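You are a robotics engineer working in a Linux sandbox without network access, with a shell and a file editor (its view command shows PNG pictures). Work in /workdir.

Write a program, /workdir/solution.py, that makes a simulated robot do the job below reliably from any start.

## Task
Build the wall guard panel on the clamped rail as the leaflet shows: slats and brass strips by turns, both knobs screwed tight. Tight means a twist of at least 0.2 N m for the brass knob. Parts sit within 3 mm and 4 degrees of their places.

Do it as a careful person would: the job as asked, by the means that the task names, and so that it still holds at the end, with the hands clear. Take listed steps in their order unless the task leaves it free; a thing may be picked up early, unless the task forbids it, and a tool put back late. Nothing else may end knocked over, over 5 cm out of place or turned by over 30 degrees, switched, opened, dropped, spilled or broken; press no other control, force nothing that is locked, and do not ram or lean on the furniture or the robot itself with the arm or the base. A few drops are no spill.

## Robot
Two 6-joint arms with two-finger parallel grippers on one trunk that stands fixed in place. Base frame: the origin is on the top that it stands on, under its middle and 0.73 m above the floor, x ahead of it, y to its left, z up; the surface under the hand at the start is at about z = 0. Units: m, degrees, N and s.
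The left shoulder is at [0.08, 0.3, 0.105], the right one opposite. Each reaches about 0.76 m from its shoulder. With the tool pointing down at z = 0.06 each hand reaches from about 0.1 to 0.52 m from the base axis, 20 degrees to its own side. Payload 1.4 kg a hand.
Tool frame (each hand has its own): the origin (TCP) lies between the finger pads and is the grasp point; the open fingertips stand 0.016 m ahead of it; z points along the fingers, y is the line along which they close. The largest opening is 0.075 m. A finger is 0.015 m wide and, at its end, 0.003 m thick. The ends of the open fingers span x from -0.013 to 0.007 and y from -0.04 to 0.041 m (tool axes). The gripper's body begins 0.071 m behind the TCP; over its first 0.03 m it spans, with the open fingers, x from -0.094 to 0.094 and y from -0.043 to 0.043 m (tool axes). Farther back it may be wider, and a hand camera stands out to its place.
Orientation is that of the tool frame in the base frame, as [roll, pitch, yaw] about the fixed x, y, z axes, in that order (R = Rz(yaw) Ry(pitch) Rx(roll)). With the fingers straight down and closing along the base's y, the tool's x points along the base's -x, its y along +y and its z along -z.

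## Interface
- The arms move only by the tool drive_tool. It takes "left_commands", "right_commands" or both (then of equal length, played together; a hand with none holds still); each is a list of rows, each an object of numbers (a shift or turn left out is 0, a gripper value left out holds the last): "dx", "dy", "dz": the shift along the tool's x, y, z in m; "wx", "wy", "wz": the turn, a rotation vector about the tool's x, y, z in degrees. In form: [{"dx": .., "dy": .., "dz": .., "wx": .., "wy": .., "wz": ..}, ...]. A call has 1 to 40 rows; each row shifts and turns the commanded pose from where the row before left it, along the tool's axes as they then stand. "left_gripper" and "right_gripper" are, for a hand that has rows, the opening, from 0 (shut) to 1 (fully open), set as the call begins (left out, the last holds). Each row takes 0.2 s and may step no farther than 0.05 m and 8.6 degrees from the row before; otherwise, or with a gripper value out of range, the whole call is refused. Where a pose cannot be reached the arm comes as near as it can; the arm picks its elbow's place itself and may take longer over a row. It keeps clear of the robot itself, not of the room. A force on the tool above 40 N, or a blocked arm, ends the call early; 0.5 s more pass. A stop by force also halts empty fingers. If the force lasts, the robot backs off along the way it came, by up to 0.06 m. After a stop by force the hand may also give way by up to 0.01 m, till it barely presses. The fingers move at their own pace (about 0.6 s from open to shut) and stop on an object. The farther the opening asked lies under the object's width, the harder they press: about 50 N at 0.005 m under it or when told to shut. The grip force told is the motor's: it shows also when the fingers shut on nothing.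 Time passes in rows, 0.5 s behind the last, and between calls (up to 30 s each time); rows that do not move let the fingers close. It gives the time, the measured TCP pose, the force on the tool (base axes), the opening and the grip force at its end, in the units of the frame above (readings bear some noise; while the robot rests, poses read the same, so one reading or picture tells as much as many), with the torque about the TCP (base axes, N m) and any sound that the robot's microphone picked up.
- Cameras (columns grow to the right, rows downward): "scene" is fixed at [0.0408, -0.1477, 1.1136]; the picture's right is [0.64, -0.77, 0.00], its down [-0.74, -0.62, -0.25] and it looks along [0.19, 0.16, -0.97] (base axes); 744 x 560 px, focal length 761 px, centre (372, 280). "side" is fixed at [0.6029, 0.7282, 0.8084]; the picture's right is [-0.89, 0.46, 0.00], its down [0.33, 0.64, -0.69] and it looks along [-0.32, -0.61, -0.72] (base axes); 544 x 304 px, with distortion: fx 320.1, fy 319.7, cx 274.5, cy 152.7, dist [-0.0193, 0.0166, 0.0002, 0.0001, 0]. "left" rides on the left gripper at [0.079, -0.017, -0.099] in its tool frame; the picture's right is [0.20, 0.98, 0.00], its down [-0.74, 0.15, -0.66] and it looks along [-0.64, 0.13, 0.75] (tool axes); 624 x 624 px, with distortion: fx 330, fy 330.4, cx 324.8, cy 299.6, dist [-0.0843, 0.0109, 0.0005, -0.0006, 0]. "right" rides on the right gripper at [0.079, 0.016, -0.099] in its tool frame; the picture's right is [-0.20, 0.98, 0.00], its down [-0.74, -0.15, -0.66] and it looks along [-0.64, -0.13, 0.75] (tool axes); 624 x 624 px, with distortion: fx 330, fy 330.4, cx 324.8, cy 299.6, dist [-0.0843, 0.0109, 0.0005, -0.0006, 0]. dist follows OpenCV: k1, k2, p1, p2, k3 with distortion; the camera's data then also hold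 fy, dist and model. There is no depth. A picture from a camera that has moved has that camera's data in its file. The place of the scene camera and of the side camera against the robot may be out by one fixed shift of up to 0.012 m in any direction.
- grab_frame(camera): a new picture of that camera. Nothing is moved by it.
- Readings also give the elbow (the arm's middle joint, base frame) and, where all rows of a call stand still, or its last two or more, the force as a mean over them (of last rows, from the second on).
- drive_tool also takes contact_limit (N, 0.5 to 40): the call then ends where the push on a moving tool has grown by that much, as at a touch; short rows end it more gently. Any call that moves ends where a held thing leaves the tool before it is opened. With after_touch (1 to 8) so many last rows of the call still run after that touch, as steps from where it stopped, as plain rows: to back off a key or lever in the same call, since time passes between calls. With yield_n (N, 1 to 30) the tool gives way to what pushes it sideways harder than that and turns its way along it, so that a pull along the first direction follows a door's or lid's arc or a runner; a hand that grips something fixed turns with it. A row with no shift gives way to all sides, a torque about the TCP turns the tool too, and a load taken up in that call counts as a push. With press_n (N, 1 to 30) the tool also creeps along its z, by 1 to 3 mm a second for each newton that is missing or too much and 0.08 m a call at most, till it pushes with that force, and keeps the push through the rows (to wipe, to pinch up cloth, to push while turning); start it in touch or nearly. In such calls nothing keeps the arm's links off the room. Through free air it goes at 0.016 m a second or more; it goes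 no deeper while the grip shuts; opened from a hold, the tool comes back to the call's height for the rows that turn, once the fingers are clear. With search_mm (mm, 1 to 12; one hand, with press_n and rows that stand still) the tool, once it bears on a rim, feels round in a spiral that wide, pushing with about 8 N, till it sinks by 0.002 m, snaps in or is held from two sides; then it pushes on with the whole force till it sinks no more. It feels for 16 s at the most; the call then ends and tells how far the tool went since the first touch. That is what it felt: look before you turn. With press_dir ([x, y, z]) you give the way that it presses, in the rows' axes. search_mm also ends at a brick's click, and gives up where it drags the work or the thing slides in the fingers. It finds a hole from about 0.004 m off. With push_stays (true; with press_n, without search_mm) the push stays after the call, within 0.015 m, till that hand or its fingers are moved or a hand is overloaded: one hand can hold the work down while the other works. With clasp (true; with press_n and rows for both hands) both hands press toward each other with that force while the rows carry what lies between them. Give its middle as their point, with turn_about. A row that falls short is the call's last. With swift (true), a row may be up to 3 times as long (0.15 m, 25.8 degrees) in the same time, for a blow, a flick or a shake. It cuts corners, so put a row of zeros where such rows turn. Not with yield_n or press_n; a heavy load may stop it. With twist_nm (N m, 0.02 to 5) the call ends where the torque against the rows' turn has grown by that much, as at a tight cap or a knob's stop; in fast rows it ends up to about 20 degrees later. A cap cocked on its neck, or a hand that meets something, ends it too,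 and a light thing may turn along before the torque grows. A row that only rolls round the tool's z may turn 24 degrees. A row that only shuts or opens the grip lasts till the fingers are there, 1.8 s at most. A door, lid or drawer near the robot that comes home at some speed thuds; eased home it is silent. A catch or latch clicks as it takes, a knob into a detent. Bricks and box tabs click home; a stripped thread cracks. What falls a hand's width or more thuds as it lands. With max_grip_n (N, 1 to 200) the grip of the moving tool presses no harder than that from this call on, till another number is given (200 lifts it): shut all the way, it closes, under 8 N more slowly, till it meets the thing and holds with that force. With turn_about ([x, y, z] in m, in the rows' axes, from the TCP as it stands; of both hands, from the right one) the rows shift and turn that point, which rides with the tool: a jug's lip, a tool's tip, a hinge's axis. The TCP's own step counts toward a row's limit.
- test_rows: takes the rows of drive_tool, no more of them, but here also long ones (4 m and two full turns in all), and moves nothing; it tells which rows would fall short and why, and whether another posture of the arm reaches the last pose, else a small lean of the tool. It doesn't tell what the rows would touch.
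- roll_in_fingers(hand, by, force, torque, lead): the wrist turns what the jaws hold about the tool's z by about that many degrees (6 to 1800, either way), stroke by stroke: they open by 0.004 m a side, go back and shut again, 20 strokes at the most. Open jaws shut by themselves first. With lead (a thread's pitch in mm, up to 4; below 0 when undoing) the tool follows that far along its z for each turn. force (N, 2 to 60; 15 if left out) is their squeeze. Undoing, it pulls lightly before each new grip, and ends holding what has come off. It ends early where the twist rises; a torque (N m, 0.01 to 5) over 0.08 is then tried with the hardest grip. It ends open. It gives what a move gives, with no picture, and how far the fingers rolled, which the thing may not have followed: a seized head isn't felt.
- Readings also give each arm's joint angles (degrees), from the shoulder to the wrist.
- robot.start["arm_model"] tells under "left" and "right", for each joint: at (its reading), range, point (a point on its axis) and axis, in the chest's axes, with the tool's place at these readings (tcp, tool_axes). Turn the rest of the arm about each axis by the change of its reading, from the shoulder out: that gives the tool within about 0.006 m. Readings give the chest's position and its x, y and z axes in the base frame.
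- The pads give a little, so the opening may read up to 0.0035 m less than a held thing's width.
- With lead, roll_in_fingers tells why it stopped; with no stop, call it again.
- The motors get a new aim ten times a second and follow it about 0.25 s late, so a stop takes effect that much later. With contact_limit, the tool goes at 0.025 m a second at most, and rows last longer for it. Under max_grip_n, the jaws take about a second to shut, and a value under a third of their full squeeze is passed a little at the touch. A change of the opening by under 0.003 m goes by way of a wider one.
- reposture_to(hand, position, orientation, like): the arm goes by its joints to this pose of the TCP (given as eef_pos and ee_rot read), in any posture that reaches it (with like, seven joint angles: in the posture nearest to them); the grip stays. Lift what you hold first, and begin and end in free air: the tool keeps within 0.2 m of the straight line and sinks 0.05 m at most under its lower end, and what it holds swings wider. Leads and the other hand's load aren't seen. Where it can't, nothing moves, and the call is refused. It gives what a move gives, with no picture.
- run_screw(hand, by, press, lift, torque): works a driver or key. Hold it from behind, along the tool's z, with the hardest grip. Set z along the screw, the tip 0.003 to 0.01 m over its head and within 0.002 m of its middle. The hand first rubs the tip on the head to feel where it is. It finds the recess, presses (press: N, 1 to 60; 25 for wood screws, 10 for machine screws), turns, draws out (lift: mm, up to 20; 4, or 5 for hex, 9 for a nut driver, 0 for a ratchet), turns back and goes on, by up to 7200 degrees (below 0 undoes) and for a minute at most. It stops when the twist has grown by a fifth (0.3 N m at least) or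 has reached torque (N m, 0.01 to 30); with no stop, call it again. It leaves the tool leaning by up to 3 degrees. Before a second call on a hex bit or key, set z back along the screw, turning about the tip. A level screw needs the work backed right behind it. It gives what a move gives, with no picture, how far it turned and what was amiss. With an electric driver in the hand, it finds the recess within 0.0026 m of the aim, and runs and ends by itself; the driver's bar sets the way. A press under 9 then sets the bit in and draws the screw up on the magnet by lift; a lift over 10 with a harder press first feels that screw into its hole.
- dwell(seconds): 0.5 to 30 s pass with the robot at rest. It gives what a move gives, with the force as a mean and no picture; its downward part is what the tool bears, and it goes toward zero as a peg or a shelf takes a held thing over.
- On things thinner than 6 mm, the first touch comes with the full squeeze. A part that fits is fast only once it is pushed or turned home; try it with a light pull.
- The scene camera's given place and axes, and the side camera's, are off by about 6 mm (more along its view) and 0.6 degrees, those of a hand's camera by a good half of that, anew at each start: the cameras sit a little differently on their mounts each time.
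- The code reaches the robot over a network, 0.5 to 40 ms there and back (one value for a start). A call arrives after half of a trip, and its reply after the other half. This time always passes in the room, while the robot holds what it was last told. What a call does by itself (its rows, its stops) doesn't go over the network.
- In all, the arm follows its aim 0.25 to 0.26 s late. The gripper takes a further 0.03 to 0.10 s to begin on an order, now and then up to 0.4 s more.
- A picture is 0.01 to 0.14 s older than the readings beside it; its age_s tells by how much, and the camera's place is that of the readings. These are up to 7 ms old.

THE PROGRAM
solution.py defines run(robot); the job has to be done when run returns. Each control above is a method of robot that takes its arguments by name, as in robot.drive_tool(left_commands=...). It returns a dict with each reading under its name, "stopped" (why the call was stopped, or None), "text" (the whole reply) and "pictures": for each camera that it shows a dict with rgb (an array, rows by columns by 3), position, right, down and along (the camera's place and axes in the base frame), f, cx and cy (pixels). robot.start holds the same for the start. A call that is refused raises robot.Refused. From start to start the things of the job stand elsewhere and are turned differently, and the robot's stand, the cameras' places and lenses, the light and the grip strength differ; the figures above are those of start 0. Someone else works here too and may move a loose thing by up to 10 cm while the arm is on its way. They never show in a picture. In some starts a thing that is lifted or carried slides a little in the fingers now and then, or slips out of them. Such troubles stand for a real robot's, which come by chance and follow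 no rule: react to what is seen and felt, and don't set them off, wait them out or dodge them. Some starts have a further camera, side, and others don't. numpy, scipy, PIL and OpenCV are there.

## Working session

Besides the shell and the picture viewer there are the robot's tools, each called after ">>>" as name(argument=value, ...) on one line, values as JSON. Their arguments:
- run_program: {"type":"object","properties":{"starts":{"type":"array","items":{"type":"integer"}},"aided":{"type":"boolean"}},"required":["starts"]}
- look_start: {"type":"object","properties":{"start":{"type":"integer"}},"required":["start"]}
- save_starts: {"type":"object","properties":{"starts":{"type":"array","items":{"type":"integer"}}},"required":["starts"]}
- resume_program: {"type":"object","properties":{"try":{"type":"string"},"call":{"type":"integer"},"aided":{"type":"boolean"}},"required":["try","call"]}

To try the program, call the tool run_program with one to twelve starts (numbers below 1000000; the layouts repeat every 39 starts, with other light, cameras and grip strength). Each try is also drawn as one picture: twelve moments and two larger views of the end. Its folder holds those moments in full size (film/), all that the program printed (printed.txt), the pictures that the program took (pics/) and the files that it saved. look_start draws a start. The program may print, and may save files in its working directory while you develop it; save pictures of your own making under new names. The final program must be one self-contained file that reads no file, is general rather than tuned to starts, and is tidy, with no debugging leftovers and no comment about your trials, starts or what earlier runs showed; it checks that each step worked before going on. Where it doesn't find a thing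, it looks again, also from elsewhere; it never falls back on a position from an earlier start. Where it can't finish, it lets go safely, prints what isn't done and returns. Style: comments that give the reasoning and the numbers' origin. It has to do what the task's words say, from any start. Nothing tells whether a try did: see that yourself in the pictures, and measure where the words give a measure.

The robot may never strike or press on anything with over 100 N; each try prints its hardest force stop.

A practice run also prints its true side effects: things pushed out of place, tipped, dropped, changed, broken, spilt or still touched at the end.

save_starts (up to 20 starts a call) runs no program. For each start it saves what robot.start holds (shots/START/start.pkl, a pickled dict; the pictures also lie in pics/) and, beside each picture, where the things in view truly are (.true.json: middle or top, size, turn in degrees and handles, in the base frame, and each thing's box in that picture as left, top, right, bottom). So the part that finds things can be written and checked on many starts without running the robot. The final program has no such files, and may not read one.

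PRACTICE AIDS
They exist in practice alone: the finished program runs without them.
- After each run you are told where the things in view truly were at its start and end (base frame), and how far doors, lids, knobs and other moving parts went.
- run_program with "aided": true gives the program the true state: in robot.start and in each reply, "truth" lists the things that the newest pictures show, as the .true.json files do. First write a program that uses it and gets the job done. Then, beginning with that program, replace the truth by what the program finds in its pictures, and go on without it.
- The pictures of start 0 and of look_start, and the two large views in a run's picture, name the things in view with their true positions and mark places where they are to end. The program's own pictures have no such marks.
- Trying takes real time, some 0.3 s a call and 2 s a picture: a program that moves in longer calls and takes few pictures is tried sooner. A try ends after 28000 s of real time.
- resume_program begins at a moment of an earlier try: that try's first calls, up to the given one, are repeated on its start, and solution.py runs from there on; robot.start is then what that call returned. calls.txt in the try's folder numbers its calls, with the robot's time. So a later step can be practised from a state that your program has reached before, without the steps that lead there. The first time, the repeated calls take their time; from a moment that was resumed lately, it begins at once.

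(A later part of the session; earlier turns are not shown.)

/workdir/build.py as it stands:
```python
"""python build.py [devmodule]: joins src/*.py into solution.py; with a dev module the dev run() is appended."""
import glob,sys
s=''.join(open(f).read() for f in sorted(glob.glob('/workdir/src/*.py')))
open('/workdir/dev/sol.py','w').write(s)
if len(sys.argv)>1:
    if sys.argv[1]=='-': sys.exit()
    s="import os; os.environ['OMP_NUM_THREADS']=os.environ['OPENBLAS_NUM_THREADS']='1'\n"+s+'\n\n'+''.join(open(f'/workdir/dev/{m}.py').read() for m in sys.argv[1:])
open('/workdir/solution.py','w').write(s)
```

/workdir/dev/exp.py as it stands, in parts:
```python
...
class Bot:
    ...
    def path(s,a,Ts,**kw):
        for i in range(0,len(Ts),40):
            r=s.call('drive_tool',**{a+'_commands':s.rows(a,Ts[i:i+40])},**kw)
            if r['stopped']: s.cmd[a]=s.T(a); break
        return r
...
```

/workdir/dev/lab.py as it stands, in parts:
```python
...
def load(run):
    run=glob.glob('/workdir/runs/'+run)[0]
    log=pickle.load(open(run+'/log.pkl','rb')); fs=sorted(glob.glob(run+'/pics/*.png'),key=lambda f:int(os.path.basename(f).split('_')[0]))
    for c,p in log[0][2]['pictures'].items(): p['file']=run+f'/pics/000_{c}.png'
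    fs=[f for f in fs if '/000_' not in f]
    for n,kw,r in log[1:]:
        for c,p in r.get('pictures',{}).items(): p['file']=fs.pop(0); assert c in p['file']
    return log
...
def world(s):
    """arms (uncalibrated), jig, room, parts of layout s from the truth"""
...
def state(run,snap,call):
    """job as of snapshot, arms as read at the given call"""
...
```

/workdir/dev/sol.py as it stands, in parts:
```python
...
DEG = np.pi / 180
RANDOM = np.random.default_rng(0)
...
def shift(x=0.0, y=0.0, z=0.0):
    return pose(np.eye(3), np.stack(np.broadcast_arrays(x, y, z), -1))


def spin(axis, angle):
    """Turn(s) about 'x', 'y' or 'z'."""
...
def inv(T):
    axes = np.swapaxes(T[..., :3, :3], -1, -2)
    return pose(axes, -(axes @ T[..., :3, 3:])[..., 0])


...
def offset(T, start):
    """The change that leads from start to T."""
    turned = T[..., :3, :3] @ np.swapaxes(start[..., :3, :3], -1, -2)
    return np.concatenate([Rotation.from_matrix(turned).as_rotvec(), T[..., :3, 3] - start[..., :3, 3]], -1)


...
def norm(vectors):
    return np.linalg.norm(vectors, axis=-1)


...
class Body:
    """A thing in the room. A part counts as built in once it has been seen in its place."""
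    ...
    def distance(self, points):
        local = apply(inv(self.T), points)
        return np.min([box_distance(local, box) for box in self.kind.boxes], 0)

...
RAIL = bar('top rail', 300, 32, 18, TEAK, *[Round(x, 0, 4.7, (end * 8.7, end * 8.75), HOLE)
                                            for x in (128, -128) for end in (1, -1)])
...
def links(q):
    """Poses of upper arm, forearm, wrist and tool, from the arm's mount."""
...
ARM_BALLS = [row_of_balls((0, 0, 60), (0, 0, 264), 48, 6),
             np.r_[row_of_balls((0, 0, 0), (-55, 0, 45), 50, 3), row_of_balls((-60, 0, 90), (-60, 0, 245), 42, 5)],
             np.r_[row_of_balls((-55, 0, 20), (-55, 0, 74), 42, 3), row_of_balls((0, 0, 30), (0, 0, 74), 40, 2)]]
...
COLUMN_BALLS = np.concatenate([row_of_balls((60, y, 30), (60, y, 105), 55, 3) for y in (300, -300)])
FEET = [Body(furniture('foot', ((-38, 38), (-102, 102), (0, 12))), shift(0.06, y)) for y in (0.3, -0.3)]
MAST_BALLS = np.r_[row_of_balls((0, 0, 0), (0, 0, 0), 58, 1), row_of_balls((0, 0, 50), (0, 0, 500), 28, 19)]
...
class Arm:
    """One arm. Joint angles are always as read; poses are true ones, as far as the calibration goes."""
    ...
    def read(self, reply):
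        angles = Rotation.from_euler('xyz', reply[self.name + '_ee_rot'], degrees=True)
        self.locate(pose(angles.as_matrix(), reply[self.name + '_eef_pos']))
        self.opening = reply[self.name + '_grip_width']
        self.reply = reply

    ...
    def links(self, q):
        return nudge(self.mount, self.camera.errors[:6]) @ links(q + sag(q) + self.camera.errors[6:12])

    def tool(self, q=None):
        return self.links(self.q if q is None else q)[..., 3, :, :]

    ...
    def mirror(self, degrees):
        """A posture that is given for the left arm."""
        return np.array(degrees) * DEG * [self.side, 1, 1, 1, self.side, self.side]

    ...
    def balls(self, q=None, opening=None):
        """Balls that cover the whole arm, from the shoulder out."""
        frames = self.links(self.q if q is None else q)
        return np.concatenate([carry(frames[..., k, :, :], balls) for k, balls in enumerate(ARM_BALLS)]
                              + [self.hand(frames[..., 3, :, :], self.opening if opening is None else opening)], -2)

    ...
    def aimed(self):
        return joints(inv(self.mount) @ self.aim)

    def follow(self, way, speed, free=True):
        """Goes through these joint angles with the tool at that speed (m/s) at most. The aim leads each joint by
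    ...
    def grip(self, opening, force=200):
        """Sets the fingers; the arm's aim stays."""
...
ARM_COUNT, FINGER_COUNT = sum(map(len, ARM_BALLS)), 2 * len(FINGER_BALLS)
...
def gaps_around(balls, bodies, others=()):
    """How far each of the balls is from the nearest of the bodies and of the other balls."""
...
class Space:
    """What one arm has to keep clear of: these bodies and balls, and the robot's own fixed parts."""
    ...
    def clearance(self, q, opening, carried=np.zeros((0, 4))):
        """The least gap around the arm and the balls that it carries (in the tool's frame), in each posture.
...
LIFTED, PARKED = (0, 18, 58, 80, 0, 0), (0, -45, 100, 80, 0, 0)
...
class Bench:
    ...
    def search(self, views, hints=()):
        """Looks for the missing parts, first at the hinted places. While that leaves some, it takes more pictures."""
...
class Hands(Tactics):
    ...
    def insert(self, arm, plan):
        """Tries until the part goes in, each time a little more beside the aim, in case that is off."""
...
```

View /workdir/runs/015_start19/n0171_load.jpg

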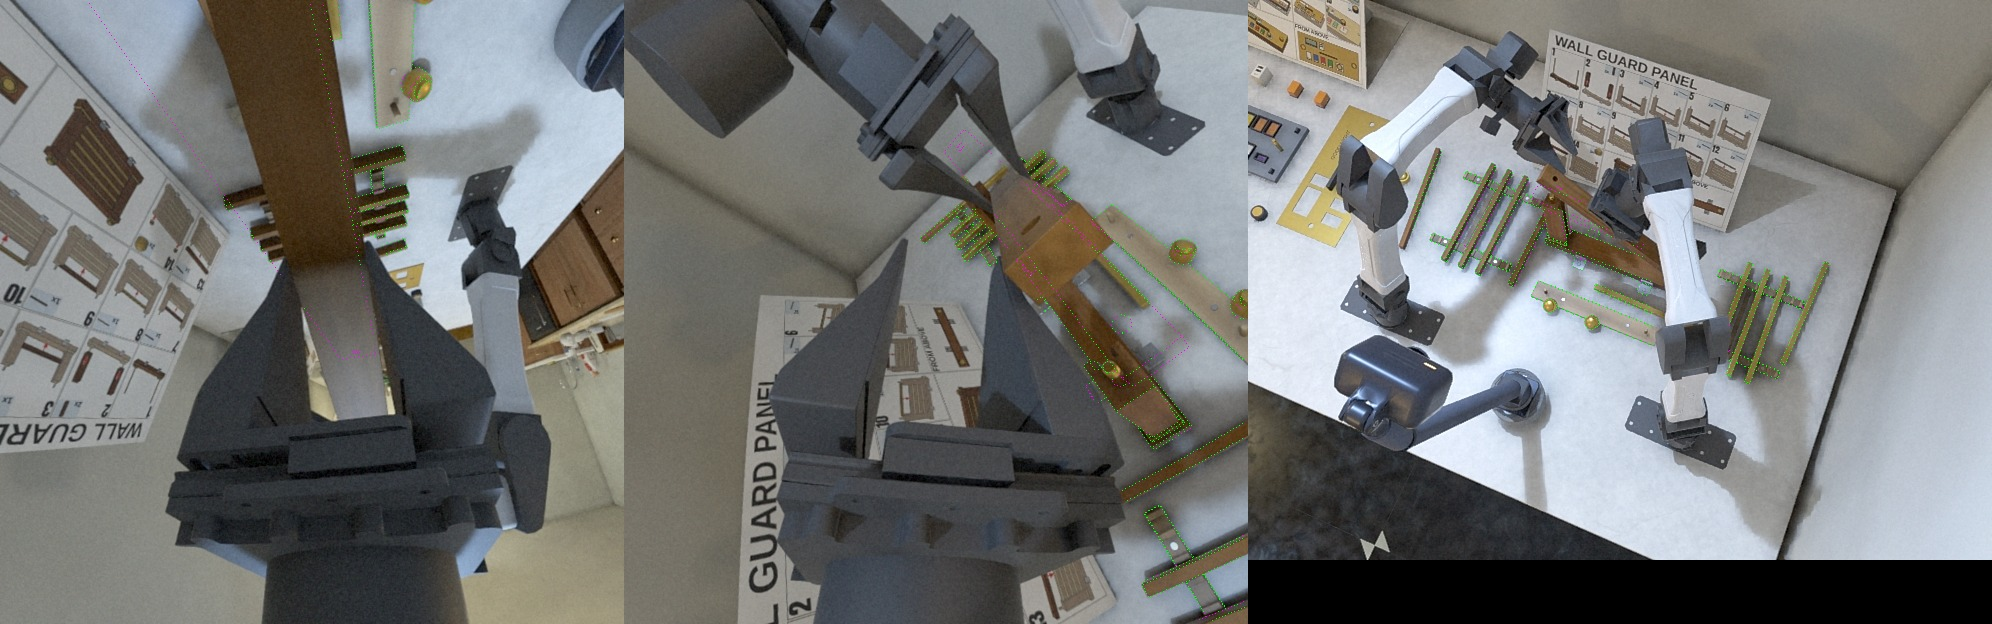

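View /workdir/runs/015_start19/film.png

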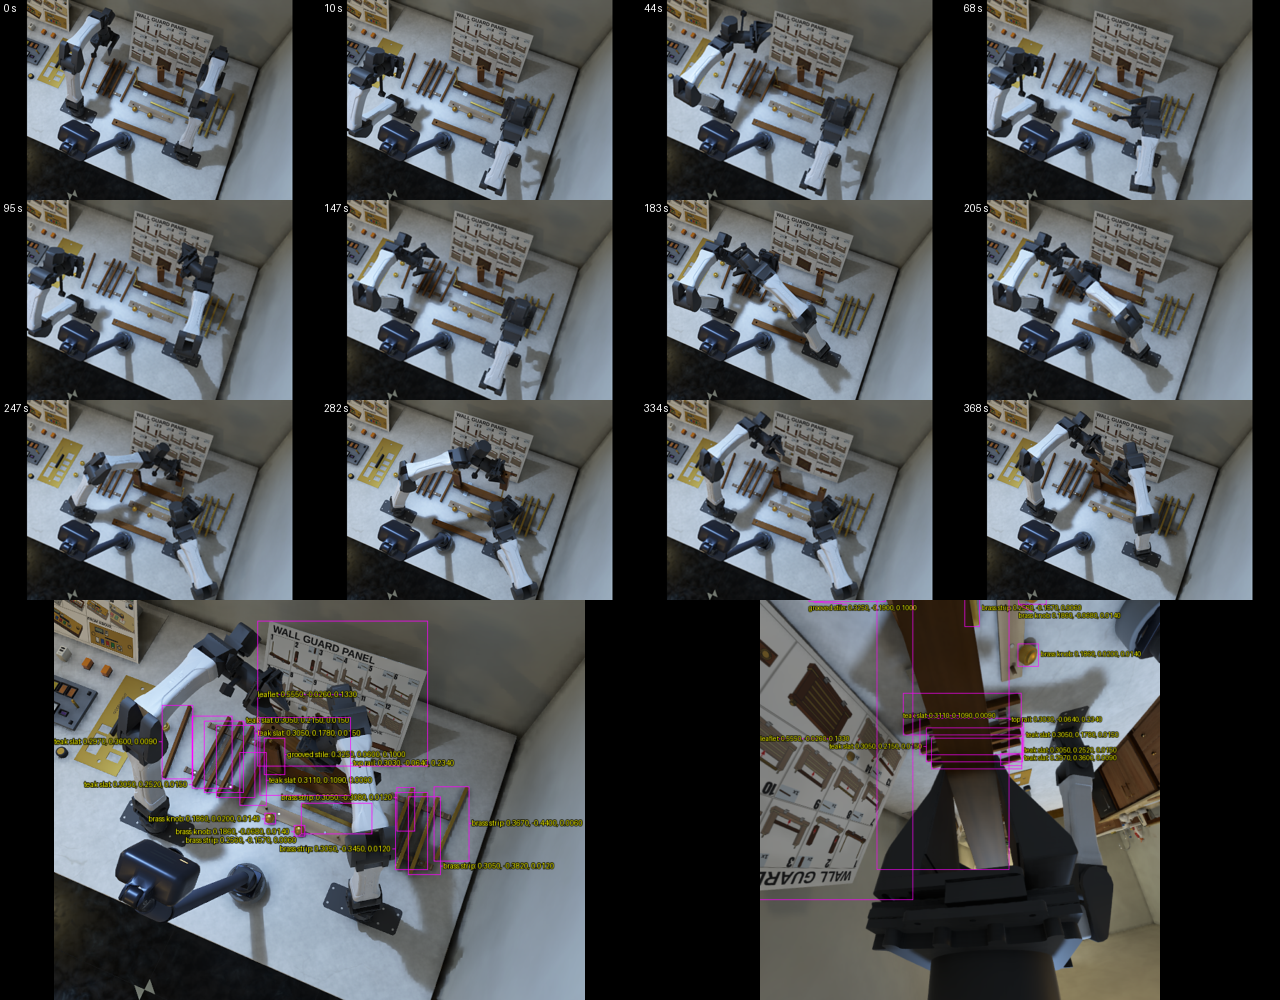

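```bash
cd /workdir && cat > tmp/r1.py <<'E'
import sys; sys.path.insert(0,'/workdir/dev')
from lab import *
job,log=state('015_start19',152,152)
L,R=job.arms
for n in range(152,172):
    name,kw,r=log[n]
    if name!='drive_tool': print(n,name,kw); continue
    for a in job.arms: a.read(r)
    who=[k for k in kw if 'commands' in k][0]; a=L if who[0]=='l' else R
    print(n,who,len(kw[who]),r['time'],'q',(a.q/DEG).round(1),'read',r[a.name+'_joint angles'],'tool',(a.tool()[:3,3]*1000).round(),r[a.name+'_wrist_force'],r[a.name+'_grip_width'],[ (k,v) for k,v in r.items() if 'reach' in k])
print('left',(L.tool()[:3,3]*1000).round(),L.tool()[:3,2],L.opening)
rail=Body(RAIL,shift(.303-.005,-.064+.002,.234)@spin('z',-94*DEG))
B=L.balls(); print((rail.distance(B[:,:3])-B[:,3]).min())
E
python tmp/r1.py; tail -3 runs/015_start19/calls.txt
```

```text
152 grab_frame {'camera': 'right'}
153 left_commands 13 329.0 q [-50.6   2.8  96.5  16.9  27.2   4.4] read [50.6, 2.8, 0.0, 96.5, 16.8, 62.8, -4.5] tool [ 293. -109.  250.] [0.0, 0.5, 0.2] 0.038 []
154 left_commands 24 334.3 q [-14.7  18.9  75.1  73.1  77.8 -56.4] read [14.7, 19.1, 0.0, 74.8, 73.5, 12.2, 56.1] tool [341.  44. 314.] [0.4, 0.1, -0.2] 0.038 []
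155 right_commands 2 335.7 q [ 46.4 -56.5 136.   47.8  53.3  46.4] read [46.4, -56.5, 0.0, 135.9, 47.9, 143.2, 46.5] tool [ 260. -258.  199.] [0.2, 1.1, 0.0] 0.0479 []
156 right_commands 24 341.1 q [ 86.5 -30.3 142.9  34.1  -2.7  -2.7] read [86.5, -30.2, 0.0, 142.8, 34.2, 87.3, -2.7] tool [ 78. -80.  57.] [-0.1, 1.2, -0.9] 0.0479 []
157 grab_frame {'camera': 'right'}
158 right_commands 10 343.8 q [ 86.4 -24.8 144.7  26.8  -2.9  -3. ] read [86.4, -24.8, 0.0, 144.7, 26.8, 87.2, -3.0] tool [ 79. -65.  38.] [0.8, -0.2, -0.4] 0.0479 []
159 right_commands 9 344.5 q [ 86.5 -23.7 145.1  25.2  -2.9  -3. ] read [86.5, -23.6, 0.0, 145.1, 25.2, 87.1, -3.0] tool [ 79. -62.  33.] [-0.5, 0.1, 0.5] 0.0479 [('right hand out of reach, approached as far as the arm can', "row 1 (row 1: the arm would meet the robot's body; short by 0.003 m and 0.0 degrees)")]
160 right_commands 10 347.0 q [ 86.5 -23.5 145.7  24.5  -2.8  -2.9] read [86.5, -23.5, 0.0, 145.6, 24.5, 87.1, -2.9] tool [ 79. -62.  31.] [0.2, -0.9, -0.3] 0.0479 []
161 right_commands 10 349.5 q [ 86.6 -22.5 146.2  24.6  -2.9  -2.7] read [86.7, -22.5, 0.0, 146.2, 24.5, 87.2, -2.6] tool [ 78. -67.  24.] [-0.1, 0.5, 0.3] 0.0479 []
162 right_commands 10 352.0 q [ 86.6 -22.5 146.7  24.6  -2.9  -2.8] read [86.5, -22.5, 0.0, 146.8, 24.5, 87.0, -2.9] tool [ 78. -70.  21.] [-0.6, 0.3, 0.4] 0.0479 []
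163 right_commands 10 354.5 q [ 86.6 -22.4 146.7  24.7  -3.1  -3. ] read [86.5, -22.3, 0.0, 146.7, 24.6, 86.9, -3.1] tool [ 77. -70.  21.] [-0.2, -0.8, 0.5] 0.0479 []
164 right_commands 10 357.1 q [ 86.6 -22.5 146.7  24.6  -2.9  -3.1] read [86.6, -22.5, 0.0, 146.7, 24.5, 87.1, -3.1] tool [ 78. -70.  21.] [0.8, -0.3, 0.2] 0.0479 []
165 right_commands 2 358.9 q [ 86.7 -22.5 146.7  24.3  -2.7  -3. ] read [86.7, -22.5, 0.0, 146.7, 24.3, 87.2, -3.0] tool [ 78. -69.  22.] [0.5, 0.6, 0.4] 0.0315 []
166 right_commands 13 362.0 q [ 86.2 -25.8 138.   40.1  -2.5  -3.9] read [86.1, -25.8, 0.0, 138.0, 40.1, 87.5, -3.9] tool [ 80. -84.  62.] [-0.1, -1.1, -3.9] 0.0312 []
167 right_commands 21 365.7 q [ 36.6   7.9  65.1  86.5 -24.  -47. ] read [36.6, 7.9, 0.0, 65.0, 86.5, 66.0, -47.0] tool [299. -77. 254.] [-1.7, 0.7, -3.0] 0.0312 [('right hand out of reach, approached as far as the arm can', 'row 16 (row 16: joint 4 at its end (1 is at the shoulder); short by 0.004 m and 0.0 degrees)')]
168 right_commands 10 368.2 q [ 33.9   7.3  70.3  85.8 -26.6 -50.8] read [33.8, 7.4, 0.0, 70.2, 85.8, 63.4, -50.8] tool [300. -88. 236.] [-3.0, -0.3, 0.3] 0.0312 []
169 grab_frame {'camera': 'right'}
170 grab_frame {'camera': 'left'}
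171 grab_frame {'camera': 'scene'}
left [342.  45. 315.] [-0.2  -0.95 -0.24] 0.038
0.04477118521585527
169 368.2 s grab_frame
170 368.3 s grab_frame
171 368.3 s grab_frame
```

```bash
cd /workdir && python - <<'E'
import sys; sys.path.insert(0,'/workdir/dev')
from lab import *
log=pickle.load(open('runs/015_start19/log.pkl','rb'))
print(log[159][2]['text'][:700]); print(log[0][2]['arm_model']['right'])
job,log=state('015_start19',152,152)
R=job.arms[1]
for n in range(156,166):
    r=log[n][2]
    if 'time' in r:
        R.read(r); B=R.balls(); g=cdist(B[:,:3],MAST_BALLS[:,:3])-B[:,3:]-MAST_BALLS[:,3]; i,j=np.unravel_index(g.argmin(),g.shape)
        print(n,'mast',g.min(),i-ARM_COUNT-FINGER_COUNT,j,'col',gaps_around(B[ARM_COUNT:],[],COLUMN_BALLS).min(),'all',Space(R,[]).clearance(R.q,R.opening))
E
cat > dev/t1.py <<'E'
def run(robot):
    import pickle
    arms=[Arm(robot,n) for n in('left','right')]
    for a in arms: a.follow([a.mirror(LIFTED),a.mirror(PARKED)],.3)
    a=arms[1]
    def row(A,B): return dict(zip(('wx','wy','wz','dx','dy','dz'),(offset(inv(A)@B,np.eye(4))/[DEG,DEG,DEG,1,1,1]).tolist()))
    for q in ([86.5,-30.3,142.9,34.1,-2.7,-2.7],[86.5,-20,143,26,-2.7,-2.7],[95,-15,140,26,-2.7,-2.7]):
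        W=a.mount@links(np.linspace(a.aimed(),np.array(q)*DEG,12))[:,3]
        r=robot.test_rows(right_commands=[row(A,B) for A,B in zip(W,W[1:])])
        print(list(r),r['text'])
    T=a.aim@shift(z=.004)
    r=robot.reposture_to(hand='right',position=T[:3,3].tolist(),orientation=Rotation.from_matrix(T[:3,:3]).as_euler('xyz',degrees=True).tolist(),like=robot.dwell(seconds=.5)['right_joint angles'])
    print(r['text'][:900]); q=a.q; a.read(r); print((a.q-q)/DEG,offset(a.reading,T)*1000)
E
python build.py t1
```

```text
time: 344.5
left_eef_pos: [0.3522, 0.0477, 0.3208]
left_ee_rot: [-106.1, -42.1, 179.0]
left_wrist_force: [-0.3, -0.1, 0.0]
left_wrist_torque: [0.03, 0.03, 0.04]
left_grip_width: 0.038
left_grasp_force: 0.1
left_joint angles: [14.6, 19.1, 0.0, 74.8, 73.6, 12.2, 56.0]
left_elbow: [0.163, 0.273, 0.3541]
right_eef_pos: [0.0692, -0.0502, 0.0456]
right_ee_rot: [179.1, 33.5, -89.9]
right_wrist_force: [-0.5, 0.1, 0.5]
right_wrist_torque: [0.0, 0.01, 0.03]
right_grip_width: 0.0479
right_grasp_force: 0.0
right_joint angles: [86.5, -23.6, 0.0, 145.1, 25.2, 87.1, -3.0]
right_elbow: [0.0552, -0.3862, 0.3471]
right hand out of reach, approached as far as the arm can: row 1 (row 1: the arm would meet the r
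{'at': [0.42, 26.51, 0.0, 73.79, 81.44, 89.78, 0.45], 'range': [[-148.0, 173.0], [-88.0, 118.0], [0.0, 0.0], [2.0, 175.0], [-88.0, 88.0], [2.0, 178.0], [-118.0, 118.0]], 'point': [[0.06, -0.3, -0.0409], [0.08, -0.2998, 0.0], [0.08, -0.2998, 0.0], [0.1978, -0.299, 0.2363], [0.4496, -0.2972, 0.2515], [0.4868, -0.2969, 0.1763], [0.4463, -0.2971, 0.1422]], 'axis': [[0.0, 0.0, 1.0], [-0.0072, 1.0, 0.0], [0.0, 0.0, 0.0], [-0.0072, 1.0, 0.0], [-0.0072, 1.0, 0.0], [-0.9995, -0.0072, 0.0304], [-0.0305, 0.0036, -0.9995]], 'slides': [False, False, False, False, False, False, False], 'tcp': [0.3983, -0.2966, 0.0126], 'tool_axes': [[-0.9995, 0.0006, 0.0305], [0.0007, 1.0, 0.0036], [-0.0305, 0.0036, -0.9995]]}
156 mast 0.018500624143635427 -52 5 col 0.01944481423988776 all 0.018500624143635427
158 mast 0.009537449347700632 -52 4 col 0.03 all 0.009537449347700636
159 mast 0.007941334314247008 -52 4 col 0.03 all 0.007941334314247012
160 mast 0.008469946950975065 -52 4 col 0.03 all 0.008469946950975062
161 mast 0.010392952502774815 -52 4 col 0.03 all 0.010392952502774819
162 mast 0.010981559133603307 -52 3 col 0.03 all 0.01098155913360331
163 mast 0.010761537980731758 -52 3 col 0.03 all 0.010761537980731761
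164 mast 0.010700007365674193 -52 3 col 0.03 all 0.010700007365674197
165 mast 0.01714495039725326 -52 3 col 0.03 all 0.014782568881972099
```

>>> run_program(starts=[19])

```text
start 19: the program ran to its end; ended at 12 s after 7 calls; force stops 0; side effects: none; picture: runs/016_start19/film.png
truly, at the start (base frame, m): grooved stile middle [0.422, -0.147, 0.076], turned 91.0 degrees; grooved stile middle [0.405, -0.041, 0.076], turned -60.0 degrees; teak slat middle [0.297, 0.36, 0.009], turned 8.0 degrees; brass strip middle [0.256, -0.157, 0.006], turned 89.0 degrees; teak slat middle [0.305, 0.252, 0.015], turned 0.0 degrees; brass strip middle [0.305, -0.308, 0.012], turned 0.0 degrees; teak slat middle [0.305, 0.215, 0.015], turned 0.0 degrees; brass strip middle [0.305, -0.345, 0.012], turned 0.0 degrees; teak slat middle [0.305, 0.178, 0.015], turned 0.0 degrees; brass strip middle [0.305, -0.382, 0.012], turned 0.0 degrees; teak slat middle [0.311, 0.109, 0.009], turned -1.0 degrees; brass strip middle [0.367, -0.44, 0.006], turned -4.0 degrees; top rail middle [0.084, -0.049, 0.009], turned -89.0 degrees; brass knob middle [0.186, 0.02, 0.014], turned 127.0 degrees; brass knob middle [0.186, -0.068, 0.014], turned -16.0 degrees; plate nut middle [0.325, 0.415, 0.01], turned 90.0 degrees
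truly, at the end (base frame, m): grooved stile middle [0.422, -0.147, 0.076], turned 91.0 degrees; grooved stile middle [0.405, -0.041, 0.076], turned -60.0 degrees; teak slat middle [0.297, 0.36, 0.009], turned 8.0 degrees; brass strip middle [0.256, -0.157, 0.006], turned 89.0 degrees; teak slat middle [0.305, 0.252, 0.015], turned 0.0 degrees; brass strip middle [0.305, -0.308, 0.012], turned 0.0 degrees; teak slat middle [0.305, 0.215, 0.015], turned 0.0 degrees; brass strip middle [0.305, -0.345, 0.012], turned 0.0 degrees; teak slat middle [0.305, 0.178, 0.015], turned 0.0 degrees; brass strip middle [0.305, -0.382, 0.012], turned 0.0 degrees; teak slat middle [0.311, 0.109, 0.009], turned -1.0 degrees; brass strip middle [0.367, -0.44, 0.006], turned -4.0 degrees; top rail middle [0.084, -0.049, 0.009], turned -89.0 degrees; brass knob middle [0.186, 0.02, 0.014], turned 127.0 degrees; brass knob middle [0.186, -0.068, 0.014], turned -16.0 degrees; plate nut middle [0.245, 0.415, 0.01], turned 90.0 degrees
['stopped', 'text', 'every row is in reach', 'pictures'] every row is in reach
['stopped', 'text', 'right hand would fall short', 'pictures'] right hand would fall short: row 11 (row 11: the arm would meet the robot's body; short by 0.016 m and 3.0 degrees; no clear posture reaches the last pose from here; it does with the tool turned by [0.0, 26.0, 15.0] degrees about the base axes)
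['stopped', 'text', 'right hand would fall short', 'pictures'] right hand would fall short: row 10, 11 (row 10: the arm would meet the robot's body; short by 0.006 m and 1.0 degrees; no clear posture reaches the last pose from here)
time: 12.1
left_eef_pos: [0.1975, 0.3011, 0.2801]
left_ee_rot: [179.6, 44.9, 179.6]
left_wrist_force: [0.4, 0.0, -0.6]
left_wrist_torque: [0.03, 0.0, -0.03]
left_grip_width: 0.0749
left_grasp_force: 0.0
left_joint angles: [-0.5, -45.1, 0.0, 100.0, 80.2, 89.8, -0.7]
left_elbow: [-0.107, 0.298, 0.291]
right_eef_pos: [0.2004, -0.3007, 0.2777]
right_ee_rot: [-179.7, 45.2, -179.9]
right_wrist_force: [0.0, 1.5, 2.2]
right_wrist_torque: [0.01, 0.04, -0.06]
right_grip_width: 0.0749
right_grasp_force: 0.0
right_joint angles: [-0.1, -45.3, 0.0, 101.1, 79.1, 90.2, -0.1]
right_elbow: [-0.1081, -0.3001, 0.291]
chest position: [-0.0001, -0.0002, 0.1048]
chest axes: [[1.0, 0.0, 0.0], [0.0, 1.0, 0.0], [0.0, 0.0, 1.0]]
[-0.96764847 -0.42262023  1.12449386 -1.008458   -0.74213232 -0.54352735] [ 0.16353714 -0.3605282  -0.38016173 -0.85427145  0.12430431  0.31901273]
```

```bash
cd /workdir && cat > dev/t1.py <<'E'
def run(robot):
    import pickle,re
    arms=[Arm(robot,n) for n in('left','right')]
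    for a in arms: a.follow([a.mirror(LIFTED),a.mirror(PARKED)],.3)
    a=arms[1]; out=[]
    def row(A,B): return dict(zip(('wx','wy','wz','dx','dy','dz'),(offset(inv(A)@B,np.eye(4))/[DEG,DEG,DEG,1,1,1]).tolist()))
    def gaps(q,other):
        B=a.balls(q,a.opening); hand,upper=B[...,ARM_COUNT::2,:],B[...,:len(ARM_BALLS[0]),:]
        def g(X,Y): return (norm(X[...,None,:3]-Y[...,None,:,:3])-X[...,3:]-Y[...,None,:,3]).min((-1,-2))
        return np.stack([g(B[...,::2,:],MAST_BALLS),g(hand,COLUMN_BALLS),g(hand,upper),g(B[...,::2,:],other[::2])],-1)
    for phase in range(3):
        if phase==1: arms[0].follow([np.array([-45,5,70,70,10,-40])*DEG],.3)
        if phase==2: arms[0].follow([np.array([-55,15,70,20,50,60])*DEG],.3); a.grip(.012)
        other=arms[0].balls()
        for cat in ([0,1,2],[3],[0,3])[phase]:
            n=0
            for _ in range(300):
                Q=RANDOM.uniform(np.array([-110,-80,32,-80,-80,-112])*DEG,np.array([120,80,172,84,80,112])*DEG,(40,6))
                G=gaps(Q,other); z=a.tool(Q)[:,2,3]
                for q in Q[(G[:,cat]<-.005)&(G[:,cat]>-.03)&(z>.01)&(z<.4)]:
                    W=np.linspace(a.aimed(),q,100); g=gaps(W,other); m=g.min(1)
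                    if m[0]<.05: m=np.where(np.arange(100)<5,1,m)
                    k=np.argmax(m<.05); e=np.argmax(m<-.005)
                    if k<6 or g[e].argmin()!=cat: continue
                    W=np.r_[np.linspace(W[0],W[k-1],9)[:-1],np.linspace(W[k-1],W[min(e+3,99)],33)]
                    T=a.mount@links(W)[:,3]
                    try: r=robot.test_rows(right_commands=[row(A,B) for A,B in zip(T,T[1:])])
                    except robot.Refused as x: continue
                    out.append((cat,W,gaps(W,other),a.opening,arms[0].q,r['text'])); n+=1
                    if n>=70: break
                if n>=70: break
    pickle.dump(out,open('probe.pkl','wb')); print(len(out))
E
python build.py t1
```

```text
(no output)
```

>>> run_program(starts=[19])

```text
start 19: the program ran to its end; ended at 62 s after 365 calls; force stops 0; side effects: none; picture: runs/017_start19/film.png
truly, at the start (base frame, m): grooved stile middle [0.422, -0.147, 0.076], turned 91.0 degrees; grooved stile middle [0.405, -0.041, 0.076], turned -60.0 degrees; teak slat middle [0.297, 0.36, 0.009], turned 8.0 degrees; brass strip middle [0.256, -0.157, 0.006], turned 89.0 degrees; teak slat middle [0.305, 0.252, 0.015], turned 0.0 degrees; brass strip middle [0.305, -0.308, 0.012], turned 0.0 degrees; teak slat middle [0.305, 0.215, 0.015], turned 0.0 degrees; brass strip middle [0.305, -0.345, 0.012], turned 0.0 degrees; teak slat middle [0.305, 0.178, 0.015], turned 0.0 degrees; brass strip middle [0.305, -0.382, 0.012], turned 0.0 degrees; teak slat middle [0.311, 0.109, 0.009], turned -1.0 degrees; brass strip middle [0.367, -0.44, 0.006], turned -4.0 degrees; top rail middle [0.084, -0.049, 0.009], turned -89.0 degrees; brass knob middle [0.186, 0.02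, 0.014], turned 127.0 degrees; brass knob middle [0.186, -0.068, 0.014], turned -16.0 degrees; plate nut middle [0.325, 0.415, 0.01], turned 90.0 degrees
truly, at the end (base frame, m): grooved stile middle [0.422, -0.147, 0.076], turned 91.0 degrees; grooved stile middle [0.405, -0.041, 0.076], turned -60.0 degrees; teak slat middle [0.297, 0.36, 0.009], turned 8.0 degrees; brass strip middle [0.256, -0.157, 0.006], turned 89.0 degrees; teak slat middle [0.305, 0.252, 0.015], turned 0.0 degrees; brass strip middle [0.305, -0.308, 0.012], turned 0.0 degrees; teak slat middle [0.305, 0.215, 0.015], turned 0.0 degrees; brass strip middle [0.305, -0.345, 0.012], turned 0.0 degrees; teak slat middle [0.305, 0.178, 0.015], turned 0.0 degrees; brass strip middle [0.305, -0.382, 0.012], turned 0.0 degrees; teak slat middle [0.311, 0.109, 0.009], turned -1.0 degrees; brass strip middle [0.367, -0.44, 0.006], turned -4.0 degrees; top rail middle [0.084, -0.049, 0.009], turned -89.0 degrees; brass knob middle [0.186, 0.02, 0.014], turned 127.0 degrees; brass knob middle [0.186, -0.068, 0.014], turned -16.0 degrees; leaflet middle [0.555, -0.026, 0.133], turned -88.0 degrees
360
```

```bash
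cd /workdir && cat > tmp/r2.py <<'E'
import sys; sys.path.insert(0,'/workdir/dev')
from lab import *
import re,collections
D=pickle.load(open('runs/017_start19/probe.pkl','rb'))
arms,jig,room,P=world(19); a=arms[1]
res=collections.defaultdict(list); why=collections.Counter()
for cat,W,g,op,qo,t in D:
    m=re.search(r'\(row (\d+): ([^;]*);',t)
    if not m: res[cat].append((-99,None)); why[cat,'none']+=1; continue
    k=int(m.group(1)); why[cat,m.group(2)]+=1
    if 'meet' in m.group(2) or 'other' in m.group(2):
        B=a.balls(W[k],op); 
        arms[0].q=qo; Y=[MAST_BALLS,COLUMN_BALLS,B[:6],arms[0].balls(qo,.075)][cat]; X=B if cat in(0,3) else B[ARM_COUNT:]
        d=cdist(X[:,:3],Y[:,:3])-X[:,3:]-Y[:,3]; i,j=np.unravel_index(d.argmin(),d.shape); i+=0 if cat in(0,3) else ARM_COUNT
        res[cat].append((g[k].min()*1000,('arm%d'%i if i<ARM_COUNT else 'fing' if i<ARM_COUNT+FINGER_COUNT else 'cam' if i>=len(B)-10 else 'body',int(j),k,int(g[k].argmin()))))
print(why)
for c in res:
    v=np.array([x[0] for x in res[c]]); print(c,len(v),np.percentile(v,[0,10,25,50,75,90,97,100]).round())
    print('   ',[(round(x[0]),x[1]) for x in sorted(res[c],key=lambda x:-x[0])[:14]])
E
python tmp/r2.py
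```

```text
Counter({(3, 'none'): 93, (2, "the arm would meet the robot's body"): 67, (1, "the arm would meet the robot's body"): 59, (0, 'none'): 58, (3, 'the arm would meet the other arm'): 47, (0, "the arm would meet the robot's body"): 18, (1, 'the arm would meet the other arm'): 8, (0, 'the arm would meet the other arm'): 4, (1, 'none'): 3, (2, 'none'): 3})
0 80 [-99. -99. -99. -99. -22.   2.   9.  88.]
    [(88, ('body', 19, 6, 0)), (46, ('arm16', 0, 14, 1)), (9, ('arm13', 5, 28, 1)), (8, ('fing', 0, 31, 0)), (7, ('cam', 2, 25, 0)), (5, ('fing', 2, 25, 0)), (2, ('fing', 12, 28, 3)), (2, ('cam', 0, 31, 0)), (2, ('fing', 2, 29, 0)), (1, ('arm6', 6, 37, 1)), (-3, ('arm11', 10, 39, 0)), (-4, ('fing', 3, 35, 0)), (-5, ('body', 4, 35, 0)), (-11, ('arm8', 9, 38, 0))]
1 70 [-99.  -3.   3.   8.  15.  29.  44.  53.]
    [(53, ('fing', 3, 8, 1)), (44, ('fing', 3, 10, 1)), (44, ('fing', 3, 12, 1)), (41, ('fing', 5, 14, 1)), (37, ('fing', 4, 13, 1)), (33, ('fing', 3, 23, 2)), (31, ('fing', 4, 30, 1)), (28, ('fing', 4, 22, 1)), (27, ('body', 3, 26, 1)), (22, ('fing', 5, 28, 1)), (22, ('cam', 5, 28, 1)), (21, ('fing', 3, 20, 1)), (18, ('cam', 5, 28, 1)), (18, ('cam', 5, 28, 1))]
2 70 [-99.  -9.  -6.  -4.  -3.   0.   2.   4.]
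    [(4, ('cam', 1, 33, 2)), (2, ('cam', 1, 33, 2)), (2, ('cam', 1, 30, 2)), (1, ('cam', 0, 35, 2)), (1, ('cam', 0, 35, 2)), (1, ('cam', 0, 35, 2)), (0, ('cam', 0, 35, 2)), (0, ('cam', 0, 35, 2)), (0, ('cam', 1, 35, 2)), (-1, ('cam', 0, 36, 2)), (-2, ('cam', 0, 36, 2)), (-2, ('cam', 1, 36, 2)), (-2, ('cam', 0, 36, 2)), (-2, ('cam', 1, 36, 2))]
3 140 [-99. -99. -99. -99.  -9.  -0.   9.  31.]
    [(31, ('arm17', 108, 23, 3)), (23, ('arm13', 19, 33, 3)), (20, ('arm17', 24, 21, 3)), (19, ('arm13', 19, 33, 3)), (9, ('fing', 16, 30, 3)), (8, ('arm12', 79, 35, 3)), (6, ('arm17', 22, 30, 3)), (5, ('arm17', 19, 30, 3)), (4, ('arm11', 32, 36, 3)), (3, ('arm18', 24, 22, 3)), (3, ('arm16', 108, 29, 3)), (1, ('arm11', 66, 38, 3)), (1, ('body', 16, 31, 3)), (0, ('arm12', 108, 38, 3))]
```

```bash
cd /workdir && python - <<'E'
import sys; sys.path.insert(0,'/workdir/dev')
from lab import *
for f in sorted(glob.glob('runs/01[25]*/snap*.pkl'))[::2]:
    S=pickle.load(open(f,'rb')); print(f[5:],*[(a[1]/DEG).round(1) for a in S['arms']])
D=pickle.load(open('runs/017_start19/probe.pkl','rb'))
import re
arms,jig,room,P=world(19); a=arms[1]; o=[]
for cat,W,g,op,qo,t in D:
    m=re.search(r'\(row (\d+): ([^;]*);',t)
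    if m and cat==1 and 'body' in m.group(2):
        k=int(m.group(1)); B=a.balls(W[k],op); H=B[ARM_COUNT:]; d=np.min([f.distance(H[:,:3])-H[:,3] for f in FEET],0)
        o.append((round(g[k,1]*1000),round(d.min()*1000),round(g[k,2]*1000),round((H[:,2]-H[:,3]).min()*1000)))
print(sorted(o)[::-1][:30])
E
```

```text
012_start19/snap106.pkl [-0.5 -0.  -0.1  0.  -0.5 -0.6] [ 0.1 -0.  -0.6  0.2  0.2  0.1]
012_start19/snap311.pkl [ 0.2  1.  -1.7  0.6  0.1  0. ] [ 0.4  0.1  0.1 -0.4  0.2  0.3]
012_start19/snap412.pkl [ 0.3  0.5 -0.4 -0.2  0.1  0. ] [ 0.3 -0.1  0.3 -0.5  0.1  0.5]
012_start24/snap119.pkl [ 0.  -0.5 -0.1 -0.1 -0.3 -0.1] [-0.2 -0.1  0.  -0.1 -0.1 -0.1]
012_start24/snap242.pkl [ 0.1 -0.4  0.4 -0.3  0.2 -0.1] [-0.3 -0.7  0.9 -0.4 -0.1  0. ]
012_start24/snap50.pkl [-0.1  0.2 -0.2  0.1 -0.1 -0.1] [-0.8  0.   0.1 -0.1 -0.6 -0.5]
012_start36/snap121.pkl [-0.2 -0.3 -0.2 -0.1 -0.2 -0.5] [ 0.1 -0.1 -0.   0.2  0.2  0.2]
012_start36/snap240.pkl [ 0.5  1.6 -2.5  2.5  1.2  0. ] [ 0.2 -0.3 -0.1  0.3  0.3  0.2]
012_start36/snap50.pkl [-0.4  0.1 -0.1  0.3 -0.4 -0.4] [ 0.6  0.1 -0.2  0.2  0.3  0.4]
015_start19/snap152.pkl [ 0.2 -0.  -0.4 -0.7  0.3 -0. ] [ 1.   0.1 -0.1  0.9  0.9  1.2]
015_start19/snap93.pkl [-0.1  0.1 -0.  -0.  -0.   0.2] [ 0.1 -0.3 -0.2  0.1  0.3  0.3]
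[(53, 2, 88, -34), (49, 25, 33, 35), (44, 24, 63, -23), (44, 23, 58, 9), (41, 35, 55, 36), (37, 45, 66, 40), (33, 3, 7, -39), (31, 26, 50, 20), (30, 37, 4, -81), (29, 26, 16, 38), (28, 41, 51, -15), (27, 2, 63, -68), (26, 67, 9, 39), (25, 68, 2, 60), (24, 8, 8, -7), (22, 99, 7, 50), (22, 72, 47, 26), (22, 42, 27, 54), (21, 45, 11, 45), (21, 28, 48, -19), (18, 90, 29, 30), (18, 84, 37, 40), (17, 121, 7, 103), (16, 18, 18, -39), (16, 4, 6, -88), (15, 58, 44, 44), (14, 120, 11, 105), (14, 97, 8, 76), (13, 117, 11, 97), (13, 75, 25, 44)]
```

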